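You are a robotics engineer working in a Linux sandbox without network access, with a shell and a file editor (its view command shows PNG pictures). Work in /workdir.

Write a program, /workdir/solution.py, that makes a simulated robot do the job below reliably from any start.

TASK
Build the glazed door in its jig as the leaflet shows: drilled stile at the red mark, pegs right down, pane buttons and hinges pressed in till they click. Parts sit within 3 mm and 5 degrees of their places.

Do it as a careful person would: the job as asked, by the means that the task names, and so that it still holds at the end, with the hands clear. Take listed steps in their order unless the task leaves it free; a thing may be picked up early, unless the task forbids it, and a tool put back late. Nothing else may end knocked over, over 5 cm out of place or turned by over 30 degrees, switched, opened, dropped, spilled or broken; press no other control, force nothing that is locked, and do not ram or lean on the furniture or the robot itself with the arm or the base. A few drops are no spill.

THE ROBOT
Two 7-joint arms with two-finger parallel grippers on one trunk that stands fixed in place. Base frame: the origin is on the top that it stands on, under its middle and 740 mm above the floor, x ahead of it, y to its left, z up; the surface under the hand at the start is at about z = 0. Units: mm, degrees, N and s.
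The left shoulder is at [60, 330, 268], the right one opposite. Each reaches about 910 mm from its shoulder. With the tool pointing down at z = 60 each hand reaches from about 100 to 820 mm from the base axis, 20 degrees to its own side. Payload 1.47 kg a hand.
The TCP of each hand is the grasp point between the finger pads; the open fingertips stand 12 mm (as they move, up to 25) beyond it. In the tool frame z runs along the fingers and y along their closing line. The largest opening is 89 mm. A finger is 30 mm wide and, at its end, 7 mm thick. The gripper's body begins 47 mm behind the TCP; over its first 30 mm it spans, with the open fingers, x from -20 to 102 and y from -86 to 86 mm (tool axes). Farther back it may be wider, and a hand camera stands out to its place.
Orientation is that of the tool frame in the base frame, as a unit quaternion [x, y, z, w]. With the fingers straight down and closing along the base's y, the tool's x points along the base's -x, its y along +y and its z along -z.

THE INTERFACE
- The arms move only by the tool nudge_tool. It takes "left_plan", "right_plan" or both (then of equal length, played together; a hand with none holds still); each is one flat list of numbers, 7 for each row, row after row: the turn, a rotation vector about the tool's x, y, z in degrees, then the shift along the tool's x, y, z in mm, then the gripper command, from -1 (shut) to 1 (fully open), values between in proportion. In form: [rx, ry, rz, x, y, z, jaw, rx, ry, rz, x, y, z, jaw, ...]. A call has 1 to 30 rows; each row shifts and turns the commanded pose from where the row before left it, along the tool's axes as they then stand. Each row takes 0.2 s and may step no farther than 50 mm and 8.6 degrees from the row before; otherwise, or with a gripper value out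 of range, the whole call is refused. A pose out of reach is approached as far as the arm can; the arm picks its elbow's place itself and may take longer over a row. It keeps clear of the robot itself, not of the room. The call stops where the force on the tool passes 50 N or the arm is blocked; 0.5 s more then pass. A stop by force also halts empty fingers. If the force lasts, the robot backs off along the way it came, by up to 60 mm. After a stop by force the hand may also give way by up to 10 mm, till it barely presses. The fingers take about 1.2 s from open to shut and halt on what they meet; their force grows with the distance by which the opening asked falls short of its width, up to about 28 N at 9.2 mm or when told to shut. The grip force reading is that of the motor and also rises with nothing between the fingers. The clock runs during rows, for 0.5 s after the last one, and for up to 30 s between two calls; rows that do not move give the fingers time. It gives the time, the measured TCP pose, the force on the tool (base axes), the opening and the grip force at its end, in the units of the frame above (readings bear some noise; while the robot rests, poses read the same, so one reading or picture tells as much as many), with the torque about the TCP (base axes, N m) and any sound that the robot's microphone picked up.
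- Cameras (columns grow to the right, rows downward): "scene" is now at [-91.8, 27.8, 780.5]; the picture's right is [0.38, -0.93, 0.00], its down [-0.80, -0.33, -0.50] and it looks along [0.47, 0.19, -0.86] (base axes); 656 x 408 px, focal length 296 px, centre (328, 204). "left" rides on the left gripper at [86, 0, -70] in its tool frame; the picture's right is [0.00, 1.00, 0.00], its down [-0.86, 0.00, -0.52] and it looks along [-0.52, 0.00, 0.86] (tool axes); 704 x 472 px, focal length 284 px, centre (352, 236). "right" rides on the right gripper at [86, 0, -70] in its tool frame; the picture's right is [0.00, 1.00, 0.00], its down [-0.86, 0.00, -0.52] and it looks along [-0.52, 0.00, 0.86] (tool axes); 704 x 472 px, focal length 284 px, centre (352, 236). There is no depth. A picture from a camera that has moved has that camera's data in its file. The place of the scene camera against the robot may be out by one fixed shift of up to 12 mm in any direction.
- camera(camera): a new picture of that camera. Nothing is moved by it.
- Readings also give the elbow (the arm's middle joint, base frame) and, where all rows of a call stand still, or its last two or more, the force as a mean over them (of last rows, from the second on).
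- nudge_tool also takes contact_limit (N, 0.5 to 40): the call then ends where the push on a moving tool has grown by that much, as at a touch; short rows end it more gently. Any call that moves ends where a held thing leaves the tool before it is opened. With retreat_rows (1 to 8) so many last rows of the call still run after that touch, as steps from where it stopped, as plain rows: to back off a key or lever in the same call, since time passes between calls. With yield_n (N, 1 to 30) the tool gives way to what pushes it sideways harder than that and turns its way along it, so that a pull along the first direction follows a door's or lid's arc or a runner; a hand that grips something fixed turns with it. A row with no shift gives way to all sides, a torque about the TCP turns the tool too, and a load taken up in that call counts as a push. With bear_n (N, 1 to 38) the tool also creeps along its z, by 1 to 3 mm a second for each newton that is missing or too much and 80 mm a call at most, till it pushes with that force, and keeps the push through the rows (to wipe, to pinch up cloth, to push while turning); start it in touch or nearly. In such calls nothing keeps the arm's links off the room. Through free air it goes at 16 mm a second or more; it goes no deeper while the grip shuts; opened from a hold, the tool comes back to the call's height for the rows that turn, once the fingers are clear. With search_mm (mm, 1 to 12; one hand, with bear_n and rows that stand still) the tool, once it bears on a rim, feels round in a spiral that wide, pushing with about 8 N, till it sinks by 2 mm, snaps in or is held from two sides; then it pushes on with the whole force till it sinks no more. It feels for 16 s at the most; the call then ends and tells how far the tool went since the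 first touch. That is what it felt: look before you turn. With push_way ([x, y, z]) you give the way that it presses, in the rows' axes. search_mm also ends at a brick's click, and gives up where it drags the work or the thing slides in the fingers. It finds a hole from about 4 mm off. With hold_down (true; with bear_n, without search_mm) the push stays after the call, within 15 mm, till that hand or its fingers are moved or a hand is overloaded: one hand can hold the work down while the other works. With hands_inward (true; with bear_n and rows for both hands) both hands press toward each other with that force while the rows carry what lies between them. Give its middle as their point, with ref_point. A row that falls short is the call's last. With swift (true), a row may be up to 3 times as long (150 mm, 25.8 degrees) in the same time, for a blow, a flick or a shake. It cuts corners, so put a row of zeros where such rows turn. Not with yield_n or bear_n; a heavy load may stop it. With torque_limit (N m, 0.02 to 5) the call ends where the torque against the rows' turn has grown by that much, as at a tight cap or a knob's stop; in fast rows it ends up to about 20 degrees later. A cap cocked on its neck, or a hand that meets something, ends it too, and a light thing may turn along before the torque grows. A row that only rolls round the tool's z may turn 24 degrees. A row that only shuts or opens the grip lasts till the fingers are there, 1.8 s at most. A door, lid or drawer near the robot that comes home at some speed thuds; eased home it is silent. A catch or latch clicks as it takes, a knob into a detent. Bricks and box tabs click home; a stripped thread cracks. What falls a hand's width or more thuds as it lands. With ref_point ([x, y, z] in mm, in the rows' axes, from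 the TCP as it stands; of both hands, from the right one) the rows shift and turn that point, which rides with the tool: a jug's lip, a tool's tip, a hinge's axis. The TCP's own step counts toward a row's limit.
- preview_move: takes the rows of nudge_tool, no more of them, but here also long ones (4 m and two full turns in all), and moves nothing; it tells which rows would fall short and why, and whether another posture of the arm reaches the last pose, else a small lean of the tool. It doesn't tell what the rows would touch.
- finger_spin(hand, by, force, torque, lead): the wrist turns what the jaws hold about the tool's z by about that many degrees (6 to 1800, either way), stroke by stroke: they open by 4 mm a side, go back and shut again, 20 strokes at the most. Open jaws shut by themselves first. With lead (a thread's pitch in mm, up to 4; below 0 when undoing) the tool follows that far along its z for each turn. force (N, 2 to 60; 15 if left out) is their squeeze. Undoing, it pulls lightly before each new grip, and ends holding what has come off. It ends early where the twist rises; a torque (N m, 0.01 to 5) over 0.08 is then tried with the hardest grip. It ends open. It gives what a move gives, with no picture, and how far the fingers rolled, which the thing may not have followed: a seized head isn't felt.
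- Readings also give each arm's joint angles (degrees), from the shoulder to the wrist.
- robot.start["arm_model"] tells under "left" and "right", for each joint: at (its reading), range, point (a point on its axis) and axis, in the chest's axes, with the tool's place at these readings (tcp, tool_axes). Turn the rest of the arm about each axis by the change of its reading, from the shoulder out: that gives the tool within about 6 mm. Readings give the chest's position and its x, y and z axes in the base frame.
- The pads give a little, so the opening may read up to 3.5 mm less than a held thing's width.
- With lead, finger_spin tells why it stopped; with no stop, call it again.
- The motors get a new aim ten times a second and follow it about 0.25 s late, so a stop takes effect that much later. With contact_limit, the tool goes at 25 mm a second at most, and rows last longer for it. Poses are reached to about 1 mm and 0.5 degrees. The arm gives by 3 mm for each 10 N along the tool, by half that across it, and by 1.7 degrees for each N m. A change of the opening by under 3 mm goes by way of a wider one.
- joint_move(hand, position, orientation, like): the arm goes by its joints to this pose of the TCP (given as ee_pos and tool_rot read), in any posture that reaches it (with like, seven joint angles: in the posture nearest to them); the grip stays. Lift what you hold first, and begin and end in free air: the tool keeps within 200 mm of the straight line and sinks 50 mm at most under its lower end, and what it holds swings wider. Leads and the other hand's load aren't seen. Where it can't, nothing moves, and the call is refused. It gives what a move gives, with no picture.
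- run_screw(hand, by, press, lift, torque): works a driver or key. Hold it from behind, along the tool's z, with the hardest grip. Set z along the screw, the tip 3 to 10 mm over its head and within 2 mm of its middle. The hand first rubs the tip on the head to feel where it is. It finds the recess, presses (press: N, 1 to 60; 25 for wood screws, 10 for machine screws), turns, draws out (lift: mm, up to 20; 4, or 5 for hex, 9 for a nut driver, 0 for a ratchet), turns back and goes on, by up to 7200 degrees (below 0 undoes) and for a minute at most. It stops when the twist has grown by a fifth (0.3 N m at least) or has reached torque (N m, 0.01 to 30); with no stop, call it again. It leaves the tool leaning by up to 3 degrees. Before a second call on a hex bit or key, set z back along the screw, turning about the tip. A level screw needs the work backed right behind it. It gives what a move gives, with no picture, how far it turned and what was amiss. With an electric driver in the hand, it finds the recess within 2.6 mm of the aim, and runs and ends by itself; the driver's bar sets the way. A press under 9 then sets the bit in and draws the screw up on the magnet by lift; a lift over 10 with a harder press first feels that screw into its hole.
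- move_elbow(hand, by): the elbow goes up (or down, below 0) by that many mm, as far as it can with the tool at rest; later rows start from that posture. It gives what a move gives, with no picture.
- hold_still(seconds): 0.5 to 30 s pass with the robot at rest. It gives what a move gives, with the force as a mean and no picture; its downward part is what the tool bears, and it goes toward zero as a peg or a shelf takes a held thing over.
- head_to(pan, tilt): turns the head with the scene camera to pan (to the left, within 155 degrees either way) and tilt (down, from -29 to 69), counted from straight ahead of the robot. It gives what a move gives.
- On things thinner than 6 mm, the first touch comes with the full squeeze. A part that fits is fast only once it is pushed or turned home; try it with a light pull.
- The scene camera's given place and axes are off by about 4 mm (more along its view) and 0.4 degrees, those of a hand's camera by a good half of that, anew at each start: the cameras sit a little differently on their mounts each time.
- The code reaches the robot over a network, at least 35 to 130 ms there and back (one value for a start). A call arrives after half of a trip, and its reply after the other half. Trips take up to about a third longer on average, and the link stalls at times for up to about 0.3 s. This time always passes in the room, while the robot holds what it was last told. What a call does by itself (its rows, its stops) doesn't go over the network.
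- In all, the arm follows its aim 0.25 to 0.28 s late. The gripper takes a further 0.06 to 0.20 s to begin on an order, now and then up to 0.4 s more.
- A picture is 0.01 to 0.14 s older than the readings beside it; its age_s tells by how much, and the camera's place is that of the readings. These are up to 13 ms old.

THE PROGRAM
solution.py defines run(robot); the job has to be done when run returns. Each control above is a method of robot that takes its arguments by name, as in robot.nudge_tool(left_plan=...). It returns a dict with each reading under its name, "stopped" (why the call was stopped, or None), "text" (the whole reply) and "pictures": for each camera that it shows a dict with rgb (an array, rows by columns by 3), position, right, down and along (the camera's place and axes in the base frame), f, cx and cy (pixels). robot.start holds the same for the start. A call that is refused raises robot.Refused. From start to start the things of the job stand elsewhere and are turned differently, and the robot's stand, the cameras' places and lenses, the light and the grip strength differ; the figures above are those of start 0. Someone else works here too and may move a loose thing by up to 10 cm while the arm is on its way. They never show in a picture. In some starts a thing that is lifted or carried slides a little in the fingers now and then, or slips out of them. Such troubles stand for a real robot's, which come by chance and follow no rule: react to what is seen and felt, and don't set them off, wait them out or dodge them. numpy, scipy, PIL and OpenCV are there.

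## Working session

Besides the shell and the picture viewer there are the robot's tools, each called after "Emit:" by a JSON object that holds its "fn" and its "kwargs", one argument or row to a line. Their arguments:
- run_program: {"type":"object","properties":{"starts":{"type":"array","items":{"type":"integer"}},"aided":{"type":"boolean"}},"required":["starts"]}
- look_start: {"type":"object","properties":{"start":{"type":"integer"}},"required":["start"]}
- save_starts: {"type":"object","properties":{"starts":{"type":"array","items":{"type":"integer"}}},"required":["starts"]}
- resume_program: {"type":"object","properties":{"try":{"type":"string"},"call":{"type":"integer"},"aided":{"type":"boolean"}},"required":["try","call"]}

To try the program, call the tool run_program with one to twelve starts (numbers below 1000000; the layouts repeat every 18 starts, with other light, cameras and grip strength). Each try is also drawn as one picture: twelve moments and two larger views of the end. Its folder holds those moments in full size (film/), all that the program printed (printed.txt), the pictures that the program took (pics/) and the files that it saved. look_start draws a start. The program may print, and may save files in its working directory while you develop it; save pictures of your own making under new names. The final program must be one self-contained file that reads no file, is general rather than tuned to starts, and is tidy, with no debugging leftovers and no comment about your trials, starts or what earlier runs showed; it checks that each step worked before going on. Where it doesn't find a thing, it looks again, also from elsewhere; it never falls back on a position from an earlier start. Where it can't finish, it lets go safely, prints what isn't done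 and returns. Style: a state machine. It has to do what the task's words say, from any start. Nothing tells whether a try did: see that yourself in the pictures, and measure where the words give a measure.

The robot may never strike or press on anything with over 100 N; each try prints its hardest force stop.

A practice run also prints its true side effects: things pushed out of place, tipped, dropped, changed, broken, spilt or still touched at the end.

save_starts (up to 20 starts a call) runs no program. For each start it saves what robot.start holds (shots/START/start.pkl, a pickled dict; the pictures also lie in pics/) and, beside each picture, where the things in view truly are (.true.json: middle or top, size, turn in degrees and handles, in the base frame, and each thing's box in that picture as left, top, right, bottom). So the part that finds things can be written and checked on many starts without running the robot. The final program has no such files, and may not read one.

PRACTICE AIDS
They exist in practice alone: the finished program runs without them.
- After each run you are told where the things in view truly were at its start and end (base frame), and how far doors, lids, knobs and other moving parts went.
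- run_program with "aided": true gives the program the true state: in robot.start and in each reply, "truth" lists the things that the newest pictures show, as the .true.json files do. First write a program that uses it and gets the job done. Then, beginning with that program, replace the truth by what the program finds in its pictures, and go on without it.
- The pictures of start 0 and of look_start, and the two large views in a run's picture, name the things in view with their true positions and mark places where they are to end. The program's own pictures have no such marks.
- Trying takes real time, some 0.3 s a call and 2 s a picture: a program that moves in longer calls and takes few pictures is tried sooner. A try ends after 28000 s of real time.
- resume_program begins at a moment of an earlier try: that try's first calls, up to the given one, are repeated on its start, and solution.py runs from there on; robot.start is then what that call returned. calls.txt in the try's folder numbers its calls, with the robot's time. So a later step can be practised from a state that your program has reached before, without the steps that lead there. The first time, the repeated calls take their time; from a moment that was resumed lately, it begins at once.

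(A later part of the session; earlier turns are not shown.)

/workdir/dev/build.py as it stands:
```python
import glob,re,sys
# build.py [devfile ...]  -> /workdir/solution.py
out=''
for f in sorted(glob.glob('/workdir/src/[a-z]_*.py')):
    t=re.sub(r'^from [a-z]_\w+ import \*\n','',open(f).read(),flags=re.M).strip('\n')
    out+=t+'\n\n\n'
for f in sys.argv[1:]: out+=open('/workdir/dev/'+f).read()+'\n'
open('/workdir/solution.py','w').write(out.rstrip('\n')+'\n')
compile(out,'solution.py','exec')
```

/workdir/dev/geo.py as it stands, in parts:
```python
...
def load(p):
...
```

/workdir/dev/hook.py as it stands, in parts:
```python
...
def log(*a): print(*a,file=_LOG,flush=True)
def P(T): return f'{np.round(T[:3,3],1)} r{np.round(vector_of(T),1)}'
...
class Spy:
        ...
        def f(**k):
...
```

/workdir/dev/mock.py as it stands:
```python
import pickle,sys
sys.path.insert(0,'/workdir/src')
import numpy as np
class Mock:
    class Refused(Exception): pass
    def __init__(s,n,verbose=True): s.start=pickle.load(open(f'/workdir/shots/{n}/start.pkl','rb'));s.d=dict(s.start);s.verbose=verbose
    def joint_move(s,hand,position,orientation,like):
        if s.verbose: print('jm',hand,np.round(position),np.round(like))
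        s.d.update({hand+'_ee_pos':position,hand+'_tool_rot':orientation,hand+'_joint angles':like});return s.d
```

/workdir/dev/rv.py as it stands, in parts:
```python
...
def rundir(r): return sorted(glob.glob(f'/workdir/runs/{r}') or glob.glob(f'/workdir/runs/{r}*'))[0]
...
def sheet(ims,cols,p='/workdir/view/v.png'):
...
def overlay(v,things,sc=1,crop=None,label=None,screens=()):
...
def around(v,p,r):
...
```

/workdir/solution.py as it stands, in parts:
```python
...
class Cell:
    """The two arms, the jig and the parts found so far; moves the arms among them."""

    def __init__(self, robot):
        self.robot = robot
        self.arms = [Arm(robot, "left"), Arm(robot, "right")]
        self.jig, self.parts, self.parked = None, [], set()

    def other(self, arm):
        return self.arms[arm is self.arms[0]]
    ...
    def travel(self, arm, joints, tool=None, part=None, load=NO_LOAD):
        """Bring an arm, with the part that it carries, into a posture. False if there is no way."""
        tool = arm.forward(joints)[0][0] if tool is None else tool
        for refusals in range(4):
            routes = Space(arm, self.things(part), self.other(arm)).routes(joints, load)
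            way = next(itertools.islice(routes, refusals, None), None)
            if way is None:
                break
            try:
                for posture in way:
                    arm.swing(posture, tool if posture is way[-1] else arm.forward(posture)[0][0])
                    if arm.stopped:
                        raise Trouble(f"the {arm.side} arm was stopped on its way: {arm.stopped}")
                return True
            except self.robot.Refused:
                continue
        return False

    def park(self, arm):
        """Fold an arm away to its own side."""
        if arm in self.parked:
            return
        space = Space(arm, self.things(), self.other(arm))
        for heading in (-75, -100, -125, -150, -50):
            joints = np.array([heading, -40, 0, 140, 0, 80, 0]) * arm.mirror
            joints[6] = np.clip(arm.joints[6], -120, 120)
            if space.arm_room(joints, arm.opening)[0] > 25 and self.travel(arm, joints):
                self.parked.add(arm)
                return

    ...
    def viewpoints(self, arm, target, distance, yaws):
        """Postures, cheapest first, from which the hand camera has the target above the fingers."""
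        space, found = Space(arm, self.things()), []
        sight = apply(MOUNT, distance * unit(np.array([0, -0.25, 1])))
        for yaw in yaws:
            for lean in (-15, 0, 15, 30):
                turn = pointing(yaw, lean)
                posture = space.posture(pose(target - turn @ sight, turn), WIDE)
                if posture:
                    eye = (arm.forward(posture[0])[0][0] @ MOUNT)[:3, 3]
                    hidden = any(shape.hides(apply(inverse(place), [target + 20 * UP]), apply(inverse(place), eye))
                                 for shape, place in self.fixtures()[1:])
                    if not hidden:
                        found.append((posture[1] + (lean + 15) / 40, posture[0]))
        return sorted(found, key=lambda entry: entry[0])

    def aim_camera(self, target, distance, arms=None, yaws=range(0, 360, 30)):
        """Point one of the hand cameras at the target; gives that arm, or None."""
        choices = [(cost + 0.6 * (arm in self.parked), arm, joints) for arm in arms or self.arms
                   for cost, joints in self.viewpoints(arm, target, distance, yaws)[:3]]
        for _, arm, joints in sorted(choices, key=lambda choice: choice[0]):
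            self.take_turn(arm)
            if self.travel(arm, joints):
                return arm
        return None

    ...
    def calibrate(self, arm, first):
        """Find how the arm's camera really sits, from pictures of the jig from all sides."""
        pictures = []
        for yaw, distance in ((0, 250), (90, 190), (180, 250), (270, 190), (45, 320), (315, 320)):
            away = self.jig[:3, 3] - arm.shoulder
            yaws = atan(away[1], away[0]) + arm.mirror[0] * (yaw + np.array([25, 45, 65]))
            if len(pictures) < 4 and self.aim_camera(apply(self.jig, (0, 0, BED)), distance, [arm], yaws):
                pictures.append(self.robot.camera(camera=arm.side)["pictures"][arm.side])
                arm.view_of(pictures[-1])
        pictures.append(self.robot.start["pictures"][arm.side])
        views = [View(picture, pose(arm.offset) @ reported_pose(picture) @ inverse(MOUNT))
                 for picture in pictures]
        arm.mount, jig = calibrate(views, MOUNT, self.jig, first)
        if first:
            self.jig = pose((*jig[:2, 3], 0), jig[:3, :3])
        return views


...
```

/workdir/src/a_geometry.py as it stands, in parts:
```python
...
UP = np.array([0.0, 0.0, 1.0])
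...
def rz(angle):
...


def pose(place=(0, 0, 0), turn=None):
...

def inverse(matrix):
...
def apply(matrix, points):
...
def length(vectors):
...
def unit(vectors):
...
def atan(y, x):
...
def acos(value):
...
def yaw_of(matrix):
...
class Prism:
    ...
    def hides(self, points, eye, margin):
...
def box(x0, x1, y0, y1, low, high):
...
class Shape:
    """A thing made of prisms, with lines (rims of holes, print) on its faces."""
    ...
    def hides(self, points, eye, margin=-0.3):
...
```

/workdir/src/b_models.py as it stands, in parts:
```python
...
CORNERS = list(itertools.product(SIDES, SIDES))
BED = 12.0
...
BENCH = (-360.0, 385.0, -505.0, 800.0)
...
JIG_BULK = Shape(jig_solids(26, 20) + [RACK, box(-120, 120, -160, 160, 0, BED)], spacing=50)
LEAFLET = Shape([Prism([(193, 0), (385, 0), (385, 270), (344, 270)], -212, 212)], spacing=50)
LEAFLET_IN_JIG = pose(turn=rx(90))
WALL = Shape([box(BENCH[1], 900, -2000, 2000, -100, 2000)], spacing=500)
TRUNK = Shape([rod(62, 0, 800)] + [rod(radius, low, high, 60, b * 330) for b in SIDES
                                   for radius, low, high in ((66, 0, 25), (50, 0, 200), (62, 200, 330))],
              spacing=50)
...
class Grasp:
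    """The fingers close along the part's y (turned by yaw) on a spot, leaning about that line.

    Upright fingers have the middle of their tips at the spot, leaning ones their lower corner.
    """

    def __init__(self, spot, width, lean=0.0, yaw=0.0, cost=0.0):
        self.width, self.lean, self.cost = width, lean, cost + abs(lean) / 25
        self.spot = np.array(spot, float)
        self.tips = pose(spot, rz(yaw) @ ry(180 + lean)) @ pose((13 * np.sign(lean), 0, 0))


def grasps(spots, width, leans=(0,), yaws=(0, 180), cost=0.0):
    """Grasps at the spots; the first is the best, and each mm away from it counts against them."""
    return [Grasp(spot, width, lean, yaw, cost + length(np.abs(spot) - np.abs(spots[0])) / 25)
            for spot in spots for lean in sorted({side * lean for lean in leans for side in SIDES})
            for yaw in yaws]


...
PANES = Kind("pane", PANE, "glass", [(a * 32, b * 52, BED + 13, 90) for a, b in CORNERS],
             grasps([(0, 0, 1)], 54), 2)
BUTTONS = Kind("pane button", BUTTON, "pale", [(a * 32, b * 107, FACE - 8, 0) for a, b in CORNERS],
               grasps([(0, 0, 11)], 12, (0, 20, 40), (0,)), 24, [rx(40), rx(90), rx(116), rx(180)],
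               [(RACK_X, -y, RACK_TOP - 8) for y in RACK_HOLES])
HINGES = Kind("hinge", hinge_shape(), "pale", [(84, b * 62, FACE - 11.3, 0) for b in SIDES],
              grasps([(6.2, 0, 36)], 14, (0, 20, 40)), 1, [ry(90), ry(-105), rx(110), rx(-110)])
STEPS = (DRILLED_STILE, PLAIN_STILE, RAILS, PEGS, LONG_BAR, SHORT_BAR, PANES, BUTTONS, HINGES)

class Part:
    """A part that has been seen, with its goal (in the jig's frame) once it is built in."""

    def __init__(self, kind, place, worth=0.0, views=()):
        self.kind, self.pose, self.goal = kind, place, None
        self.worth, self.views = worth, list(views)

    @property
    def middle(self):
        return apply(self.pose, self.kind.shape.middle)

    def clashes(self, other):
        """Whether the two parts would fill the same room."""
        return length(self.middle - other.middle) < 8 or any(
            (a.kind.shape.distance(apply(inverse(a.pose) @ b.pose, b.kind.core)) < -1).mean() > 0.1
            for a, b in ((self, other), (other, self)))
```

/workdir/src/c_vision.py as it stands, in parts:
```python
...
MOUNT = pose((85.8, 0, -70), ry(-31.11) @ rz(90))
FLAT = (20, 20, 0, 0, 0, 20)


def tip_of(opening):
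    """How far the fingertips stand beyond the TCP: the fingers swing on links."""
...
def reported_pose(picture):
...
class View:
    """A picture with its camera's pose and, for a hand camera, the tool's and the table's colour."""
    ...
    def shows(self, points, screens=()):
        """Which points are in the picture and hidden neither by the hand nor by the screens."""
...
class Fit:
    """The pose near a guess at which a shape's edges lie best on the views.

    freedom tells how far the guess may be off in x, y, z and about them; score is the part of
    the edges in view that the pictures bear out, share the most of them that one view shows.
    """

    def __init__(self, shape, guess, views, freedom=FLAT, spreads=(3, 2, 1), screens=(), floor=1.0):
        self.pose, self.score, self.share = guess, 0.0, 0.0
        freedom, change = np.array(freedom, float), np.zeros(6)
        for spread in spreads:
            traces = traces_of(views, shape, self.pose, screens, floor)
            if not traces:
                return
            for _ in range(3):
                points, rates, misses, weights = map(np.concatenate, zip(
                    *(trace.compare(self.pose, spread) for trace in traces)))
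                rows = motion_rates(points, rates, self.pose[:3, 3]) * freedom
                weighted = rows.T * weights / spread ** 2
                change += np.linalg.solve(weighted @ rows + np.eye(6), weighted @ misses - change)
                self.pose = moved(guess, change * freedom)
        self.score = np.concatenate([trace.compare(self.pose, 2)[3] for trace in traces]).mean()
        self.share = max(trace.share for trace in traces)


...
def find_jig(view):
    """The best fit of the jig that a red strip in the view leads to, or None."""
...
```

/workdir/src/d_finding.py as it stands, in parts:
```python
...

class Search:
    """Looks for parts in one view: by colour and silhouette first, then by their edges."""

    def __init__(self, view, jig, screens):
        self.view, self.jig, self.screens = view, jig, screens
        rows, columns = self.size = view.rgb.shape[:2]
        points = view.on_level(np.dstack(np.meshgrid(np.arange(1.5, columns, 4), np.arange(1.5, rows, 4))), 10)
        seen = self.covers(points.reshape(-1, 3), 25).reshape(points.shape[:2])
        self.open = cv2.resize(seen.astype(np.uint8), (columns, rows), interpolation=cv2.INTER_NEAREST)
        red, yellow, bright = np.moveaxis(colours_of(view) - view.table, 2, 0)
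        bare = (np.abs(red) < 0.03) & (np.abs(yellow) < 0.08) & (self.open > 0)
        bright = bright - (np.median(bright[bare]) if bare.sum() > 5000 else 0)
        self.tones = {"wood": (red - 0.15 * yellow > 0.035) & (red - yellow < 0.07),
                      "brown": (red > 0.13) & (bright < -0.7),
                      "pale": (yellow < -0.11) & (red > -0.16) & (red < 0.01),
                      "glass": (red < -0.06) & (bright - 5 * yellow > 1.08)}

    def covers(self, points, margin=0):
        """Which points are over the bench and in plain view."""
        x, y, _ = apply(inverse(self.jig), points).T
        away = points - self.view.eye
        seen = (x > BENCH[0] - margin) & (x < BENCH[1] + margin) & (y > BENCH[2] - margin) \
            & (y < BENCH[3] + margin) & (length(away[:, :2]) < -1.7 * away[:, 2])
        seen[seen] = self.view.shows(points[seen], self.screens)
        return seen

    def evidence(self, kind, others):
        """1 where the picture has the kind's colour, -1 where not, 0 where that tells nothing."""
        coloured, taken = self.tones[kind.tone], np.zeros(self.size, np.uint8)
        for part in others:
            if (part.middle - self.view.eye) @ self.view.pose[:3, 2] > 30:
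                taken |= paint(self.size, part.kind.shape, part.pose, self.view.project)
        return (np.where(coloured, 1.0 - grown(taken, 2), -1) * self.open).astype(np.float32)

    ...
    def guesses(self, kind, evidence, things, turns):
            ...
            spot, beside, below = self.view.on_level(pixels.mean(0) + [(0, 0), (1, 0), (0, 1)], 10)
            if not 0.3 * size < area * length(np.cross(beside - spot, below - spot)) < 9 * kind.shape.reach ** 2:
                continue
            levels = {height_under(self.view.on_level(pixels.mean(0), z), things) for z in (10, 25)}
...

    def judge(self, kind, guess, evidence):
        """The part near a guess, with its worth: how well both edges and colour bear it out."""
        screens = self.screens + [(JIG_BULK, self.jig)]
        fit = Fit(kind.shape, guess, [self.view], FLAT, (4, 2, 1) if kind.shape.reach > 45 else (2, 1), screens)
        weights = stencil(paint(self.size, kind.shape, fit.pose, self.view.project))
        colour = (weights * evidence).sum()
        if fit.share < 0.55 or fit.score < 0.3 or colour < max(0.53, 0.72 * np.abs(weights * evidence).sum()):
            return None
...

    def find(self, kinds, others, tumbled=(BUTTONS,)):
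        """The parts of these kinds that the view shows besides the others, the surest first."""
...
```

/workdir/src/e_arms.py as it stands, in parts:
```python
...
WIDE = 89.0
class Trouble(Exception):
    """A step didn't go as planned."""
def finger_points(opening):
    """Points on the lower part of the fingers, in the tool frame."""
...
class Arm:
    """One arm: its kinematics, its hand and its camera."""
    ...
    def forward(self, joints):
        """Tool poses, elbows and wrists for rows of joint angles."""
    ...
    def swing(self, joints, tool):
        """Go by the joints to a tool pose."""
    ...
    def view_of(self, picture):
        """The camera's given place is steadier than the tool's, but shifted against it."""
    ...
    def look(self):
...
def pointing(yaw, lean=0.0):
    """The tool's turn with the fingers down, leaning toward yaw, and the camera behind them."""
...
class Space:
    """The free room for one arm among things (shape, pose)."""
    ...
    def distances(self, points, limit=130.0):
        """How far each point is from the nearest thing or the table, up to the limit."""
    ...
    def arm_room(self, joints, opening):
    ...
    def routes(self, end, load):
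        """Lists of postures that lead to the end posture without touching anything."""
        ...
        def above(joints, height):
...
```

```bash
cd /workdir && python3 - <<'E'
p='src/d_finding.py';t=open(p).read()
t=t.replace("seen = self.covers(points.reshape(-1, 3), 25).reshape","seen = self.covers(points.reshape(-1, 3)).reshape")
a=t.index("    def covers(");b=t.index("    def evidence(")
t=t[:a]+'''    def covers(self, points):
        """Which points are in plain view."""
        away = points - self.view.eye
        seen = length(away[:, :2]) < -2.2 * away[:, 2]
        seen[seen] = self.view.shows(points[seen], self.screens)
        return seen

'''+t[b:]
t=t.replace("""            if not 0.3 * size < area * length(np.cross(beside - spot, below - spot)) < 9 * kind.shape.reach ** 2:
""","""            area = area * length(np.cross(beside - spot, below - spot))
            if not (0.3 * size < area < 9 * kind.shape.reach ** 2 and on_bench(spot, self.jig, -30)):
""")
t=t.replace('''class Search:''','''def on_bench(points, jig, margin=0):
    x, y, _ = apply(inverse(jig), points).T
    return np.min([x - BENCH[0], BENCH[1] - x, y - BENCH[2], BENCH[3] - y], 0) > margin


class Search:''')
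t=t.replace("def judge(self, kind, guess, evidence):","def judge(self, kind, guess, evidence, least=0.55):")
t=t.replace("if fit.share < 0.55 or fit.score < 0.3 or colour < max(0.53, 0.72","if fit.share < least or fit.score < 0.3 or colour < max(least, 0.72")
t=t.replace("FLAT, (4, 2, 1) if kind.shape.reach > 45 else (2, 1), screens)","FLAT, spreads, screens)")
t=t.replace("""        screens = self.screens + [(JIG_BULK, self.jig)]
""","""        screens = self.screens + [(JIG_BULK, self.jig)]
        spreads = (4, 2, 1) if kind.shape.reach > 0.1 * length(guess[:3, 3] - self.view.eye) else (2, 1)
""")
open(p,'w').write(t)

p='src/b_models.py';t=open(p).read()
a=t.index("    def clashes(")
t=t[:a]+'''    @property
    def level(self):
        return self.pose[2, 2] > 0.9995

    def explains(self, other):
        """Whether what was taken for the other part is really this one."""
        eye, into = other.views[-1].eye, inverse(self.pose)
        core = apply(other.pose, other.kind.core)
        return self.kind.shape.hides(apply(into, core + 30 * unit(core - eye)), apply(into, eye), 1).mean() > 0.5
'''
open(p,'w').write(t)

p='src/c_vision.py';t=open(p).read()
t=t.replace("FLAT = (20, 20, 0, 0, 0, 20)\n","FLAT = (20, 20, 0, 0, 0, 20)\nFREE = (20, 20, 20, 20, 20, 20)\n")
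open(p,'w').write(t)
E
cat > src/f_cell.py <<'E'
from e_arms import *
# --------------------------------------------------------------------------- both arms at the bench

NO_LOAD = np.zeros((0, 3))
ALL_ROUND = np.arange(0, 360, 30)


class Cell:
    """The two arms, the jig and the parts found so far; moves the arms among them."""

    def __init__(self, robot):
        self.robot = robot
        self.arms = [Arm(robot, "left"), Arm(robot, "right")]
        self.jig, self.parts, self.parked = None, [], set()

    def other(self, arm):
        return self.arms[arm is self.arms[0]]

    def screens(self):
        return [(LEAFLET, self.jig @ LEAFLET_IN_JIG), (WALL, self.jig), (TRUNK, pose())]

    def things(self, without=None):
        return [(JIG_BULK, self.jig)] + self.screens() \
            + [(part.kind.shape, part.pose) for part in self.parts if part is not without]

    # ----- moving

    def travel(self, arm, joints, tool=None, part=None, load=NO_LOAD):
        """Bring an arm, with the part that it carries, into a posture. False if there is no way."""
        tool = arm.forward(joints)[0][0] if tool is None else tool
        space = Space(arm, self.things(part) + [(self.other(arm).body, pose())])
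        for refusals in range(3):
            way = next(itertools.islice(space.routes(joints, load), refusals, None), None)
            if way is None:
                break
            try:
                for posture in way:
                    arm.swing(posture, tool if posture is way[-1] else arm.forward(posture)[0][0])
                    if arm.stopped:
                        raise Trouble(f"the {arm.side} arm was stopped on its way: {arm.stopped}")
                return True
            except self.robot.Refused:
                continue
        return False

    def park(self, arm):
        """Fold an arm away to its own side."""
        space = Space(arm, self.things())
        for heading in (-75, -100, -125, -150, -50):
            joints = np.array([heading, -40, 0, 140, 0, 80, np.clip(arm.joints[6], -120, 120)])
            if space.arm_room(joints, arm.opening)[0] > 25 and self.travel(arm, joints):
                self.parked.add(arm)
                return

    def take_turn(self, arm):
        if self.other(arm) not in self.parked:
            self.park(self.other(arm))
        self.parked.discard(arm)

    # ----- looking

    def viewpoints(self, arm, target, distance, yaws):
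        """Postures, cheapest first, from which the hand camera has the target above the fingers."""
        space, found = Space(arm, self.things()), []
        sight = apply(MOUNT, distance * unit(np.array([0, -0.25, 1])))
        for yaw, lean in itertools.product(yaws, (-15, 0, 15, 30)):
            tool = pose(target, pointing(yaw, lean)) @ pose(-sight)
            posture = space.posture(tool, WIDE)
            if posture and space.distances(apply(tool, finger_points(WIDE)), 20).min() > 15 and not any(
                    shape.hides(apply(inverse(place), [target + 10 * UP]), (inverse(place) @ tool @ MOUNT)[:3, 3])
                    for shape, place in self.screens()):
                found.append((posture[1] + (lean + 15) / 40, posture[0]))
        return sorted(found, key=lambda entry: entry[0])

    def aim_camera(self, target, distance, arms=None, yaws=ALL_ROUND):
        """Point one of the hand cameras at the target; gives that arm, or None."""
        choices = [(cost + 0.6 * (arm in self.parked), arm, joints) for arm in arms or self.arms
                   for cost, joints in self.viewpoints(arm, target, distance, yaws)[:3]]
        for _, arm, joints in sorted(choices, key=lambda choice: choice[0]):
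            self.take_turn(arm)
            if self.travel(arm, joints):
                return arm
        return None

    def search(self, arm):
        """Take a picture with an arm's camera, to look for parts in it."""
        return Search(arm.look(), self.jig, self.screens() + [(self.other(arm).body, pose())])

    def look_at(self, target, distance, yaws=ALL_ROUND):
        arm = self.aim_camera(target, distance, yaws=yaws)
        return arm and self.search(arm)

    def look_twice(self, target, distance):
        """Up to two searches of the same spot, from well apart."""
        first = self.look_at(target, distance)
        if first is None:
            return []
        yaws = yaw_of(first.view.tool) + 180 + np.arange(70, 300, 20)
        second = self.look_at(target, distance, yaws) or self.look_at(target, 1.4 * distance)
        return [first, second] if second else [first]

    def calibrate(self, arm, first):
        """Find how the arm's camera really sits, from pictures of the jig from all sides."""
        pictures = []
        for yaw, distance in ((0, 250), (90, 190), (180, 250), (270, 190), (45, 320), (315, 320)):
            away = self.jig[:3, 3] - arm.shoulder
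            yaws = atan(away[1], away[0]) + arm.mirror[0] * (yaw + np.array([25, 45, 65]))
            if len(pictures) < 4 and self.aim_camera(apply(self.jig, (0, 0, BED)), distance, [arm], yaws):
                pictures.append(self.robot.camera(camera=arm.side)["pictures"][arm.side])
                arm.view_of(pictures[-1])
        pictures.append(self.robot.start["pictures"][arm.side])
        views = [View(picture, pose(arm.offset) @ reported_pose(picture) @ inverse(MOUNT))
                 for picture in pictures]
        arm.mount, jig = calibrate(views, MOUNT, self.jig, first)
        if first:
            self.jig = pose((*jig[:2, 3], 0), jig[:3, :3])

    # ----- keeping track of the parts

    def missing(self):
        return [kind for kind in STEPS if sum(part.kind is kind for part in self.parts) < len(kind.goals)]

    def survey(self, around, distance):
        """Look over the bench, outward from a point, until no part is missing."""
        kinds, known, sightings = self.missing(), list(self.parts), []
        grid = np.meshgrid(np.arange(BENCH[0] + 60, BENCH[1], 40), np.arange(BENCH[2] + 20, BENCH[3], 40), 10)
        unseen = apply(self.jig, np.stack(grid, -1).reshape(-1, 3))
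        unseen = unseen[Space(None, self.screens()).distances(unseen) > 9]
        while len(unseen) > 3 and (self.missing() or min(part.worth for part in self.parts) < SURE):
            crowds = np.exp(-(length(unseen[:, None] - unseen) / (0.45 * distance)) ** 2)
            best = (crowds @ np.exp(-length(unseen - around) / 150)).argmax()
            search, done = self.look_at(unseen[best], distance), crowds[best] > 0.85
            if search:
                sightings += search.find(kinds, known, [kind for kind in kinds if known or kind is BUTTONS])
                done |= (crowds[best] > 0.05) & np.all(
                    [search.covers(unseen + (a * 25, b * 25, 0)) for a, b in CORNERS], 0)
            unseen, self.parts = unseen[~done], list(known)
            for part in sorted(sightings, key=lambda part: -part.worth):
                if part.kind in self.missing() and not any(old.explains(part) for old in self.parts[len(known):]):
                    self.parts.append(part)

    def inspect(self, part):
        """Find from two close views just how a part lies. False if it isn't there."""
        kind, others = part.kind, [other for other in self.parts if other is not part]
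        searches = self.look_twice(part.middle, 170 + kind.shape.reach)
        views, screens = [search.view for search in searches], self.things(part)
        sightings = [seen for search in searches for seen in search.find([kind], others, [kind])]
        nearest = min((length(seen.middle - part.middle) for seen in sightings), default=0)
        fits = [Fit(kind.shape, pose(depth * unit(seen.middle - seen.views[0].eye)) @ seen.pose, views, FREE,
                    (4, 2, 1), screens)
                for seen in sightings if length(seen.middle - part.middle) < nearest + 20
                for depth in (0, -6, 6, -14, 14)]
        best = max(fits, key=lambda fit: fit.score, default=None)
        if best is None or best.score < 0.35:
            return False
        if acos(best.pose[2, 2]) < 3:
            height = best.pose[2, 3] * (best.pose[2, 3] > 1.2)
            best = Fit(kind.shape, pose((*best.pose[:2, 3], height), rz(yaw_of(best.pose))), views, FLAT,
                       (2, 1), screens)
        part.pose, part.views, part.worth = best.pose, views, INSPECTED
        return True
E
cat > src/g_planning.py <<'E'
from f_cell import *
# --------------------------------------------------------------------------- choosing a grasp

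HOVER = 62.0
RELEASE = 7.0


def way_out(tool):
    """The steepest way up that keeps a thing midway between the fingers."""
    return unit(UP - tool[2, 1] * tool[:3, 1])


class Stance:
    """How an arm holds a part in one place: the part's pose, the tool's, and the posture above."""

    def __init__(self, place, tool, joints, opening, cost):
        self.place, self.tool, self.joints, self.opening, self.cost = place, tool, joints, opening, cost

    @property
    def hover(self):
        return pose(HOVER * way_out(self.tool)) @ self.tool


def stance(space, places, grasp, slacks, near):
    """The easiest stance for a grasp on a part in any of the like poses, or None."""
    options, best = [], None
    for place in places:
        tool = place @ grasp.tips @ pose((0, 0, -tip_of(grasp.width)))
        lean = acos(-tool[2, 2])
        if lean > 68 or abs(tool[2, 1]) > 0.8 or length(tool[:3, 3] - space.arm.shoulder) > 930:
            continue
        for slack in slacks:
            fingers = apply(tool, np.vstack([finger_points(grasp.width), finger_points(grasp.width + slack)]))
            swept = fingers + np.array([0, 10, 25, 45])[:, None, None] * way_out(tool)
            room = space.distances(swept, 8).min() + grasp.overlap
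            if room > 0.8:
                cost = (lean / 40) ** 2 + 3 * tool[2, 1] ** 2 + np.exp(-room / 2) + (slacks[0] - slack) / 20
                options.append((cost, place, tool, grasp.width + slack))
                break
    for cost, place, tool, opening in sorted(options, key=lambda option: option[0]):
        if best and cost > best.cost:
            break
        low = space.posture(tool, opening, near)
        if low and (best is None or cost + low[1] < best.cost):
            option = Stance(place, tool, None, opening, cost + low[1])
            high = space.posture(option.hover, opening, low[0], 1 / 15)
            if high and np.abs(high[0] - low[0]).max() < 35:
                best, option.joints = option, high[0]
    return best


class Plan:
    """One arm takes a part with one grasp and sets it down: in the door, or without a goal on the bench."""

    def __init__(self, arm, part, grasp, pick, put, goal, cost):
        self.arm, self.part, self.grasp, self.pick, self.put = arm, part, grasp, pick, put
        self.goal, self.cost = goal, cost


class Planner:
    """Finds the ways to bring one part to one goal."""

    def __init__(self, cell, part, goal, failed):
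        self.cell, self.part, self.goal, self.failed = cell, part, goal, failed
        self.spaces = {arm: Space(arm, cell.things(part)) for arm in cell.arms}
        self.known = {}

    def stance(self, arm, grasp, place, slacks, near=None):
        key = arm, grasp, place.tobytes(), slacks
        if key not in self.known:
            places = [place @ twin for twin in self.part.kind.twins]
            self.known[key] = stance(self.spaces[arm], places, grasp, slacks, near)
        return self.known[key]

    def between(self, start, end, goal):
        best = None
        for grasp, arm in itertools.product(self.part.kind.grasps, self.cell.arms):
            cost = grasp.cost + 0.4 * (arm in self.cell.parked) + 0.8 * self.failed.count((arm, grasp))
            if best and cost + 0.6 > best.cost:
                continue
            pick = self.stance(arm, grasp, start, (18, 11, 6))
            put = pick and self.stance(arm, grasp, end, (RELEASE,), pick.joints)
            if put and (best is None or cost + pick.cost + put.cost < best.cost):
                best = Plan(arm, self.part, grasp, pick, put, goal, cost + pick.cost + put.cost)
        return best

    def clearings(self):
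        """Poses for the part on free bench, those first that both arms reach with ease."""
        cell, kind = self.cell, self.part.kind
        turn = kind.tumbles[0] if kind.round else np.eye(3)
        rest = pose(-UP * (kind.shape.corners @ turn[2]).min(), turn)
        spots = [np.array([x, y, 0.0]) for x in range(120, 560, 40) for y in range(-400, 440, 40)]
        spots.sort(key=lambda spot: sum((length(spot - arm.shoulder) - 520) ** 2 for arm in cell.arms))
        for spot, yaw in itertools.product(spots, range(0, 360, 45)):
            place = pose(spot, rz(yaw)) @ rest
            outline = apply(place, kind.shape.points[::8]) * (1, 1, 0)
            if on_bench(outline, cell.jig, 70).all() and all(
                    shape.distance(apply(inverse(there), outline + 10 * UP)).min() > 35
                    for shape, there in cell.things(self.part) + [(TRAY, cell.jig)]):
                yield place

    def best(self):
        """The plan straight to the goal, or else to a clearing from which the part can go there."""
        target = self.cell.jig @ self.goal
        best = self.between(self.part.pose, target, self.goal)
        if best is None or best.cost > 7:
            for place in itertools.islice(self.clearings(), 0, 48, 3):
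                first = self.between(self.part.pose, place, None)
                second = first and self.between(place, target, self.goal)
                if second and (best is None or (first.cost + second.cost) * 0.7 < best.cost):
                    best, first.cost = first, (first.cost + second.cost) * 0.7
        return best
E
python3 - <<'E'
p='/workdir/src/b_models.py';t=open(p).read()
t=t.replace("WALL = Shape(","TRAY = Shape([box(-130, 60, -460, -170, 0, 3)], spacing=500)\nWALL = Shape(")
t=t.replace("""    def __init__(self, spot, width, lean=0.0, yaw=0.0, cost=0.0):
        self.width, self.lean, self.cost = width, lean, cost + abs(lean) / 25
        self.spot = np.array(spot, float)
""","""    def __init__(self, spot, width, lean, yaw, cost, overlap):
        self.width, self.lean, self.cost = width, lean, cost + abs(lean) / 25
        self.spot, self.overlap = np.array(spot, float), overlap
""")
t=t.replace("leaning ones their lower corner.\n","leaning ones their lower corner.\n    With an overlap, the tips meet the door that far before the part is down, and it drops the rest.\n")
t=t.replace("yaws=(0, 180), cost=0.0):","yaws=(0, 180), cost=0.0, overlap=0.0):").replace("np.abs(spots[0])) / 25)","np.abs(spots[0])) / 25, overlap)")
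t=t.replace("grasps([(0, 0, 1)], 54), 2)","grasps([(0, 0, 1.2)], 54, overlap=3.8), 2)")
t=t.replace("class Part:","SURE, INSPECTED = 1.75, 3.0\n\n\nclass Part:").replace("HINGES)\n\n\nSURE","HINGES)\nSURE")
open(p,'w').write(t)
p='/workdir/src/g_planning.py';t=open(p).read()
t=t.replace("room = space.distances(swept, 8).min() + grasp.overlap","room = space.distances(swept + 1.5 * grasp.overlap * UP, 8).min()")
open(p,'w').write(t)
E
cat > dev/x2.py <<'E'
def run(robot):
    robot=Spy(robot);c=Cell(robot)
    fits=[find_jig(a.view_of(robot.start['pictures'][a.side])) for a in c.arms]
    c.jig=max([f for f in fits if f],key=lambda f:f.score*f.share).pose;c.jig[2,3]=0
    arms=sorted(c.arms,key=lambda a:length(a.shoulder-c.jig[:3,3]))
    for i,a in enumerate(arms): c.calibrate(a,i==0)
    c.survey(apply(c.jig,(100,0,0)),380)
    print([k.name for k in c.missing()],_NV[0])
    for p in c.parts:
        log('PART',p.kind.name,P(inverse(c.jig)@p.pose),'%.2f'%p.worth)
        if not p.level or p.kind is HINGES: log('  insp',c.inspect(p),P(inverse(c.jig)@p.pose),'tilt %.0f'%acos(p.pose[2,2]))
    _pk.dump((c.jig,[a.mount for a in c.arms],[a.offset for a in c.arms],[(STEPS.index(p.kind),p.pose) for p in c.parts]),open('cal.pkl','wb'))
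E
python3 dev/build.py hook.py x2.py
```

```text
(no output)
```

Emit:
{"fn": "run_program", "kwargs": {
  "starts": [1,7,10]
}}

```text
start 1: the program ran to its end; ended at 260 s after 128 calls; force stops 0; side effects: none; picture: runs/007_start1/film.png
truly, at the start (base frame, mm): drilled hinge stile middle [272.0, 266.0, 9.0], turned 0.0 degrees; plain stile middle [293.0, 344.0, 9.0], turned -1.0 degrees; door rail middle [158.0, 442.0, 9.0], turned -9.0 degrees; door rail middle [433.0, 632.0, 9.0], turned -174.0 degrees; long glazing bar middle [347.0, -231.0, 9.0], turned -84.0 degrees; short glazing bar middle [471.0, -236.0, 9.0], turned 34.0 degrees; corner peg middle [440.0, 207.0, 21.0], turned -90.0 degrees; frosted pane middle [191.0, -189.0, 16.0], turned -90.0 degrees; corner peg middle [440.0, 165.0, 21.0], turned -90.0 degrees; frosted pane middle [189.0, -320.0, 16.0], turned -87.0 degrees; corner peg middle [440.0, 123.0, 21.0], turned -90.0 degrees; frosted pane middle [275.0, -193.0, 16.0], turned -87.0 degrees; corner peg middle [440.0, 81.0, 21.0], turned -90.0 degrees; frosted pane middle [264.0, -326.0, 16.0], turned -89.0 degrees; pane button middle [440.0, 39.0, 17.0], turned -90.0 degrees; pane button middle [440.0, -3.0, 17.0], turned -90.0 degrees
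truly, at the end (base frame, mm): drilled hinge stile middle [272.0, 266.0, 9.0], turned 0.0 degrees; plain stile middle [293.0, 344.0, 9.0], turned -1.0 degrees; door rail middle [158.0, 442.0, 9.0], turned -9.0 degrees; door rail middle [433.0, 632.0, 9.0], turned -174.0 degrees; long glazing bar middle [347.0, -231.0, 9.0], turned -84.0 degrees; short glazing bar middle [471.0, -236.0, 9.0], turned 34.0 degrees; frosted pane middle [191.0, -189.0, 16.0], turned -90.0 degrees; frosted pane middle [189.0, -320.0, 16.0], turned -87.0 degrees; frosted pane middle [275.0, -193.0, 16.0], turned -87.0 degrees; frosted pane middle [264.0, -326.0, 16.0], turned -89.0 degrees; pane button middle [440.0, 39.0, 17.0], turned -90.0 degrees; pane button middle [440.0, -3.0, 17.0], turned -90.0 degrees; pane button middle [440.0, -45.0, 17.0], turned -90.0 degrees; pane button middle [403.0, -131.0, 11.0], turned 43.0 degrees; cup hinge middle [544.0, 471.0, 31.0], turned -172.0 degrees; cup hinge middle [425.0, 557.0, 31.0], turned -30.0 degrees
[] 33

start 7: the program crashed; ended at 2 s after 1 calls; force stops 1, the hardest at 50 N; side effects: none; picture: runs/007_start7/film.png
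truly, at the start (base frame, mm): drilled hinge stile middle [378.0, -159.0, 9.0], turned 45.0 degrees; plain stile middle [318.0, -97.0, 9.0], turned 47.0 degrees; door rail middle [100.0, -91.0, 9.0], turned -149.0 degrees; door rail middle [243.0, -444.0, 9.0], turned 143.0 degrees; long glazing bar middle [784.0, -482.0, 9.0], turned -56.0 degrees; short glazing bar middle [908.0, -353.0, 9.0], turned -178.0 degrees; corner peg middle [518.0, -108.0, 21.0], turned -45.0 degrees; frosted pane middle [623.0, -570.0, 16.0], turned -41.0 degrees; corner peg middle [548.0, -138.0, 21.0], turned -45.0 degrees; frosted pane middle [715.0, -659.0, 16.0], turned -44.0 degrees; corner peg middle [578.0, -168.0, 21.0], turned -45.0 degrees; frosted pane middle [679.0, -514.0, 16.0], turned -53.0 degrees; corner peg middle [607.0, -197.0, 21.0], turned -45.0 degrees; frosted pane middle [782.0, -602.0, 16.0], turned -51.0 degrees; pane button middle [621.0, -247.0, 10.0], turned -110.0 degrees; pane button middle [667.0, -257.0, 17.0], turned -45.0 degrees
truly, at the end (base frame, mm): drilled hinge stile middle [378.0, -159.0, 9.0], turned 45.0 degrees; plain stile middle [318.0, -97.0, 9.0], turned 47.0 degrees; door rail middle [100.0, -91.0, 9.0], turned -149.0 degrees; door rail middle [243.0, -444.0, 9.0], turned 143.0 degrees; long glazing bar middle [784.0, -482.0, 9.0], turned -56.0 degrees; short glazing bar middle [908.0, -353.0, 9.0], turned -178.0 degrees; corner peg middle [518.0, -108.0, 21.0], turned -45.0 degrees; frosted pane middle [623.0, -570.0, 16.0], turned -41.0 degrees; corner peg middle [548.0, -138.0, 21.0], turned -45.0 degrees; frosted pane middle [715.0, -659.0, 16.0], turned -44.0 degrees; corner peg middle [578.0, -168.0, 21.0], turned -45.0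 degrees; frosted pane middle [679.0, -514.0, 16.0], turned -53.0 degrees; corner peg middle [607.0, -197.0, 21.0], turned -45.0 degrees; frosted pane middle [782.0, -602.0, 16.0], turned -51.0 degrees; pane button middle [621.0, -247.0, 10.0], turned -110.0 degrees; pane button middle [667.0, -257.0, 17.0], turned -45.0 degrees
Traceback (most recent call last):
  File "solution.py", line 1302, in run
    for i,a in enumerate(arms): c.calibrate(a,i==0)
                                ~~~~~~~~~~~^^^^^^^^
  File "solution.py", line 1100, in calibrate
    if len(pictures) < 4 and self.aim_camera(apply(self.jig, (0, 0, BED)), distance, [arm], yaws):
                             ~~~~~~~~~~~~~~~^^^^^^^^^^^^^^^^^^^^^^^^^^^^^^^^^^^^^^^^^^^^^^^^^^^^^
  File "solution.py", line 1072, in aim_camera
    self.take_turn(arm)
    ~~~~~~~~~~~~~~^^^^^
  File "solution.py", line 1049, in take_turn
    self.park(self.other(arm))
    ~~~~~~~~~^^^^^^^^^^^^^^^^^
  File "solution.py", line 1043, in park
    if space.arm_room(joints, arm.opening)[0] > 25 and self.travel(arm, joints):
                                                       ~~~~~~~~~~~^^^^^^^^^^^^^
  File "solution.py", line 1032, in travel
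    raise Trouble(f"the {arm.side} arm was stopped on its way: {arm.stopped}")
<run_path>.Trouble: the left arm was stopped on its way: stopped (left hand): the force on the tool passed its limit at 50 N (the readings are from after the stop); the commanded pose is now the measured one

start 10: the program ran to its end; ended at 188 s after 79 calls; force stops 0; side effects: none; picture: runs/007_start10/film.png
truly, at the start (base frame, mm): drilled hinge stile middle [318.0, 213.0, 9.0], turned -3.0 degrees; plain stile middle [288.0, 298.0, 9.0], turned 2.0 degrees; door rail middle [319.0, 377.0, 9.0], turned 0.0 degrees; door rail middle [397.0, 541.0, 9.0], turned -108.0 degrees; long glazing bar middle [400.0, -313.0, 9.0], turned -89.0 degrees; short glazing bar middle [532.0, -311.0, 9.0], turned 81.0 degrees; corner peg middle [490.0, 157.0, 21.0], turned -90.0 degrees; frosted pane middle [239.0, -245.0, 16.0], turned -94.0 degrees; corner peg middle [490.0, 115.0, 21.0], turned -90.0 degrees; frosted pane middle [239.0, -362.0, 16.0], turned -87.0 degrees; corner peg middle [490.0, 73.0, 21.0], turned -90.0 degrees; frosted pane middle [327.0, -244.0, 16.0], turned -96.0 degrees; corner peg middle [490.0, 31.0, 21.0], turned -90.0 degrees; frosted pane middle [327.0, -379.0, 16.0], turned -93.0 degrees; pane button middle [465.0, -11.0, 12.0], turned 85.0 degrees; pane button middle [490.0, -53.0, 17.0], turned -90.0 degrees
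truly, at the end (base frame, mm): drilled hinge stile middle [318.0, 213.0, 9.0], turned -3.0 degrees; plain stile middle [288.0, 298.0, 9.0], turned 2.0 degrees; door rail middle [319.0, 377.0, 9.0], turned 0.0 degrees; door rail middle [397.0, 541.0, 9.0], turned -108.0 degrees; long glazing bar middle [400.0, -313.0, 9.0], turned -89.0 degrees; short glazing bar middle [532.0, -311.0, 9.0], turned 81.0 degrees; corner peg middle [490.0, 157.0, 21.0], turned -90.0 degrees; frosted pane middle [239.0, -245.0, 16.0], turned -94.0 degrees; corner peg middle [490.0, 115.0, 21.0], turned -90.0 degrees; frosted pane middle [239.0, -362.0, 16.0], turned -87.0 degrees; corner peg middle [490.0, 73.0, 21.0], turned -90.0 degrees; frosted pane middle [327.0, -244.0, 16.0], turned -96.0 degrees; corner peg middle [490.0, 31.0, 21.0], turned -90.0 degrees; frosted pane middle [327.0, -379.0, 16.0], turned -93.0 degrees; pane button middle [465.0, -11.0, 12.0], turned 85.0 degrees; pane button middle [490.0, -53.0, 17.0], turned -90.0 degrees
[] 27
```

```bash
cd /workdir; wc -l src/*.py; cat runs/007_start7/log.txt | cut -c1-200; cat runs/007_start7/calls.txt | cut -c1-300; python3 - <<'E'
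import pickle
s=pickle.load(open('/workdir/shots/7/start.pkl','rb'))
for k in s:
    if k.startswith(('left','right','head')) and ('pos' in k or 'joint' in k or 'elbow' in k or 'head' in k): print(k,s[k])
import cv2,glob
f=sorted(glob.glob('/workdir/runs/007_start7/film/*'));print(f[-4:])
im=cv2.imread('/workdir/runs/007_start7/film.png');print(im.shape)
cv2.imwrite('/workdir/view/v.png',cv2.resize(im,None,fx=.6,fy=.6,interpolation=cv2.INTER_AREA))
E
for s in 1 10; do grep -c REFUSED runs/007_start$s/log.txt; grep -E "PART|insp" runs/007_start$s/log.txt | tr -s ' ' | grep -E "peg|butt|hinge|insp" | cut -c1-80; done
```

```text
  221 src/a_geometry.py
  173 src/b_models.py
  195 src/c_vision.py
  155 src/d_finding.py
  245 src/e_arms.py
  161 src/f_cell.py
  112 src/g_planning.py
 1262 total
  #1 t1.7 r1 joint l [525.4, 174.6, 309.1] F [-0.6, -4.2, -0.1] w 88.8 [  16    2    3  101   -2   77 -136]  stops so far: 1, the hardest at 50 N | stopped (left hand): the force on the tool passed it
1 1.7 s joint_move
left_ee_pos [462.6, -8.2, 298.3]
left_joint angles [28.2, 9.5, 13.1, 94.1, -2.2, 76.7, -138.4]
left_elbow [141.2, 271.6, 547.3]
right_ee_pos [395.9, -464.5, 329.9]
right_joint angles [-59.7, -27.0, 29.7, 122.1, 13.1, 82.1, 145.4]
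right_elbow [32.0, -237.9, 546.1]
head pan, tilt [-17.9, 59.0]
['/workdir/runs/007_start7/film/08_2s.png', '/workdir/runs/007_start7/film/09_2s.png', '/workdir/runs/007_start7/film/10_2s.png', '/workdir/runs/007_start7/film/11_2s.png']
(1000, 1280, 3)
18
PART pane button [159.6 -63. 6. ] r[ 0. 0. -0.5] 2.41
PART pane button [ 160. -104.8 6. ] r[ 0. 0. -0.] 2.40
PART pane button [159.6 -20.9 6. ] r[0. 0. 0.3] 2.38
PART pane button [ 123. -191.3 22. ] r[180. 0.7 0. ] 2.23
 insp True [ 123. -190.9 17.1] r[-178.4 -8.7 0.4] tilt 179
PART peg [158.9 104.6 4. ] r[ 0. 0. -0.2] 2.08
PART peg [159.9 20.5 4. ] r[ 0. 0. -0.] 1.83
PART peg [159. 146.5 4. ] r[ 0. 0. -0.] 1.78
PART hinge [264.3 411.4 0. ] r[ 0. 0. -82.4] 1.74
 insp True [264.9 411.7 3.7] r[ 0. 0. -81.5] tilt 0
PART peg [158.6 62.8 4. ] r[ 0. 0. -1.7] 1.73
PART hinge [143.9 495.8 0. ] r[ 0. 0. 61.2] 1.65
 insp True [145. 496.2 4.3] r[ 0. 0. 60.1] tilt 0
0
PART pane button [160.2 -62.6 6. ] r[0. 0. 0.2] 2.38
PART pane button [ 160.1 -104.6 6. ] r[ 0. 0. -1.] 2.37
PART pane button [ 160.2 -146.7 6. ] r[ 0. 0. -0.1] 2.33
PART pane button [123.5 -20.1 12.1] r[70.5 67.4 67.4] 2.03
 insp True [123.3 -20.4 9.5] r[74.8 69.5 66.3] tilt 94
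PART hinge [252.8 521.1 0. ] r[ 0. 0. 124.7] 1.96
 insp True [253. 521.1 4.6] r[ 0. 0. 124.] tilt 0
PART peg [160.2 105.3 4. ] r[ 0. 0. -0.1] 1.88
PART hinge [213.9 382.1 0. ] r[ 0. 0. -5.9] 1.86
 insp True [214.1 382.7 4.8] r[ 0. 0. -5.6] tilt 0
PART peg [159.8 62.8 4. ] r[0. 0. 0.1] 1.77
PART peg [159.8 147.1 4. ] r[ 0. 0. -0.] 1.70
PART peg [159.8 20.8 4. ] r[0. 0. 0.] 1.61
```

View /workdir/view/v.png

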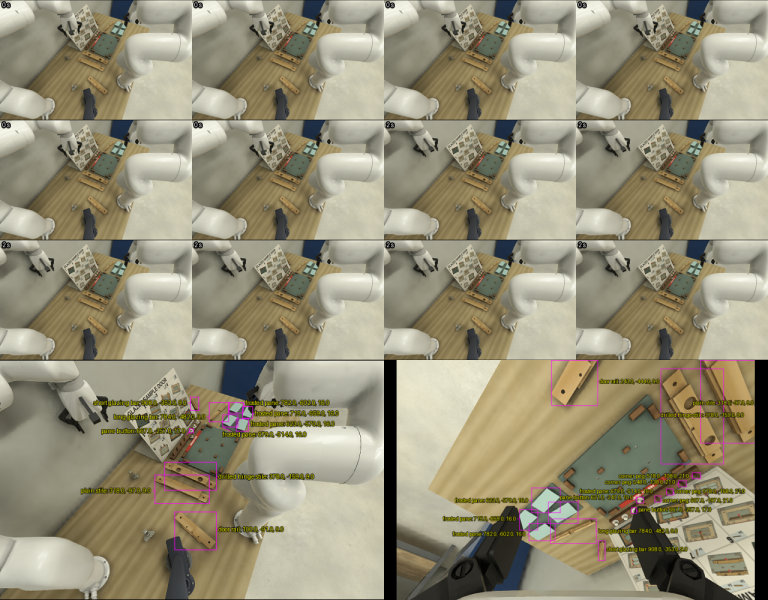

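```bash
cd /workdir/dev && cat > t1.py <<'E'
from rv import *
from mock import Mock
r=Mock(7);c=Cell(r)
fits=[find_jig(a.view_of(r.start['pictures'][a.side])) for a in c.arms]
for f in fits: print(f and (f.pose[:3,3],yaw_of(f.pose),f.score,f.share))
c.jig=max([f for f in fits if f],key=lambda f:f.score*f.share).pose;c.jig[2,3]=0
a=c.arms[0];q0=a.joints.copy()
c.park(a)
S=Space(a,c.things())
print(S.arm_room(np.array([16,2,3,101,-2,77,-136.]),89))
E
python3 t1.py; grep REFUSED ../runs/007_start1/log.txt | awk '!s[$0]++' | cut -c20-150 | head
```

```text
(array([ 509.02, -326.01,   -1.73]), np.float64(45.00436700754483), np.float64(0.7218227791886185), np.float64(0.8815489749430524))
(array([ 511.16, -323.64,   -0.75]), np.float64(45.13953576583955), np.float64(0.5959063169577157), np.float64(1.0))
jm left [355. 600. 323.] [ -48.  -15.    7.  117.   -1.   78. -129.]
jm left [-100.  558.  296.] [-125.  -40.    0.  140.    0.   80. -120.]
[-28.76]
e it found no way there; nothing moved left [ 144. -200.  300.] [ 61.   8.  15.  98.  13.  71. -78.]
e it found no way there; nothing moved left [ 151. -225.  300.] [  66.   20.   11.   80.   11.   84. -105.]
e it found no way there; nothing moved left [ 126. -181.  300.] [106.  -2. -27. 111.  10.  60. -45.]
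e it found no way there; nothing moved left [ 183. -181.  303.] [ 78.   3.  -5. 103.  11.  67. -63.]
e it found no way there; nothing moved left [ 191. -298.  287.] [ 72.  25.   3.  78.  10.  67. 132.]
e it found no way there; nothing moved left [ 166. -261.  300.] [ 65.  16.  14.  90.   7.  64. -45.]
e it found no way there; nothing moved left [ 184. -280.  300.] [ 61.  28.  17.  71.   7.  78. -75.]
```

```bash
cd /workdir/dev && cat > t1.py <<'E'
from rv import *
ims=[]
for r in('007_start1','007_start10'):
    jig,_,_,parts=pickle.load(open(rundir(r)+'/cal.pkl','rb'))
    vs=views(r)[-6:];ps=[Part(STEPS[k],p) for k,p in parts if k==8 or (k==7 and p[2,2]<.99)]
    for i,p in enumerate(ps):
        for v in vs[2*i:2*i+2]:
            if i<2: ims.append(overlay(v,[(p.kind.shape,p.pose)],3 if p.kind is HINGES else 6,around(v,p.middle,48 if p.kind is HINGES else 24)))
sheet(ims,4)
E
python3 t1.py
```

```text
(no output)
```

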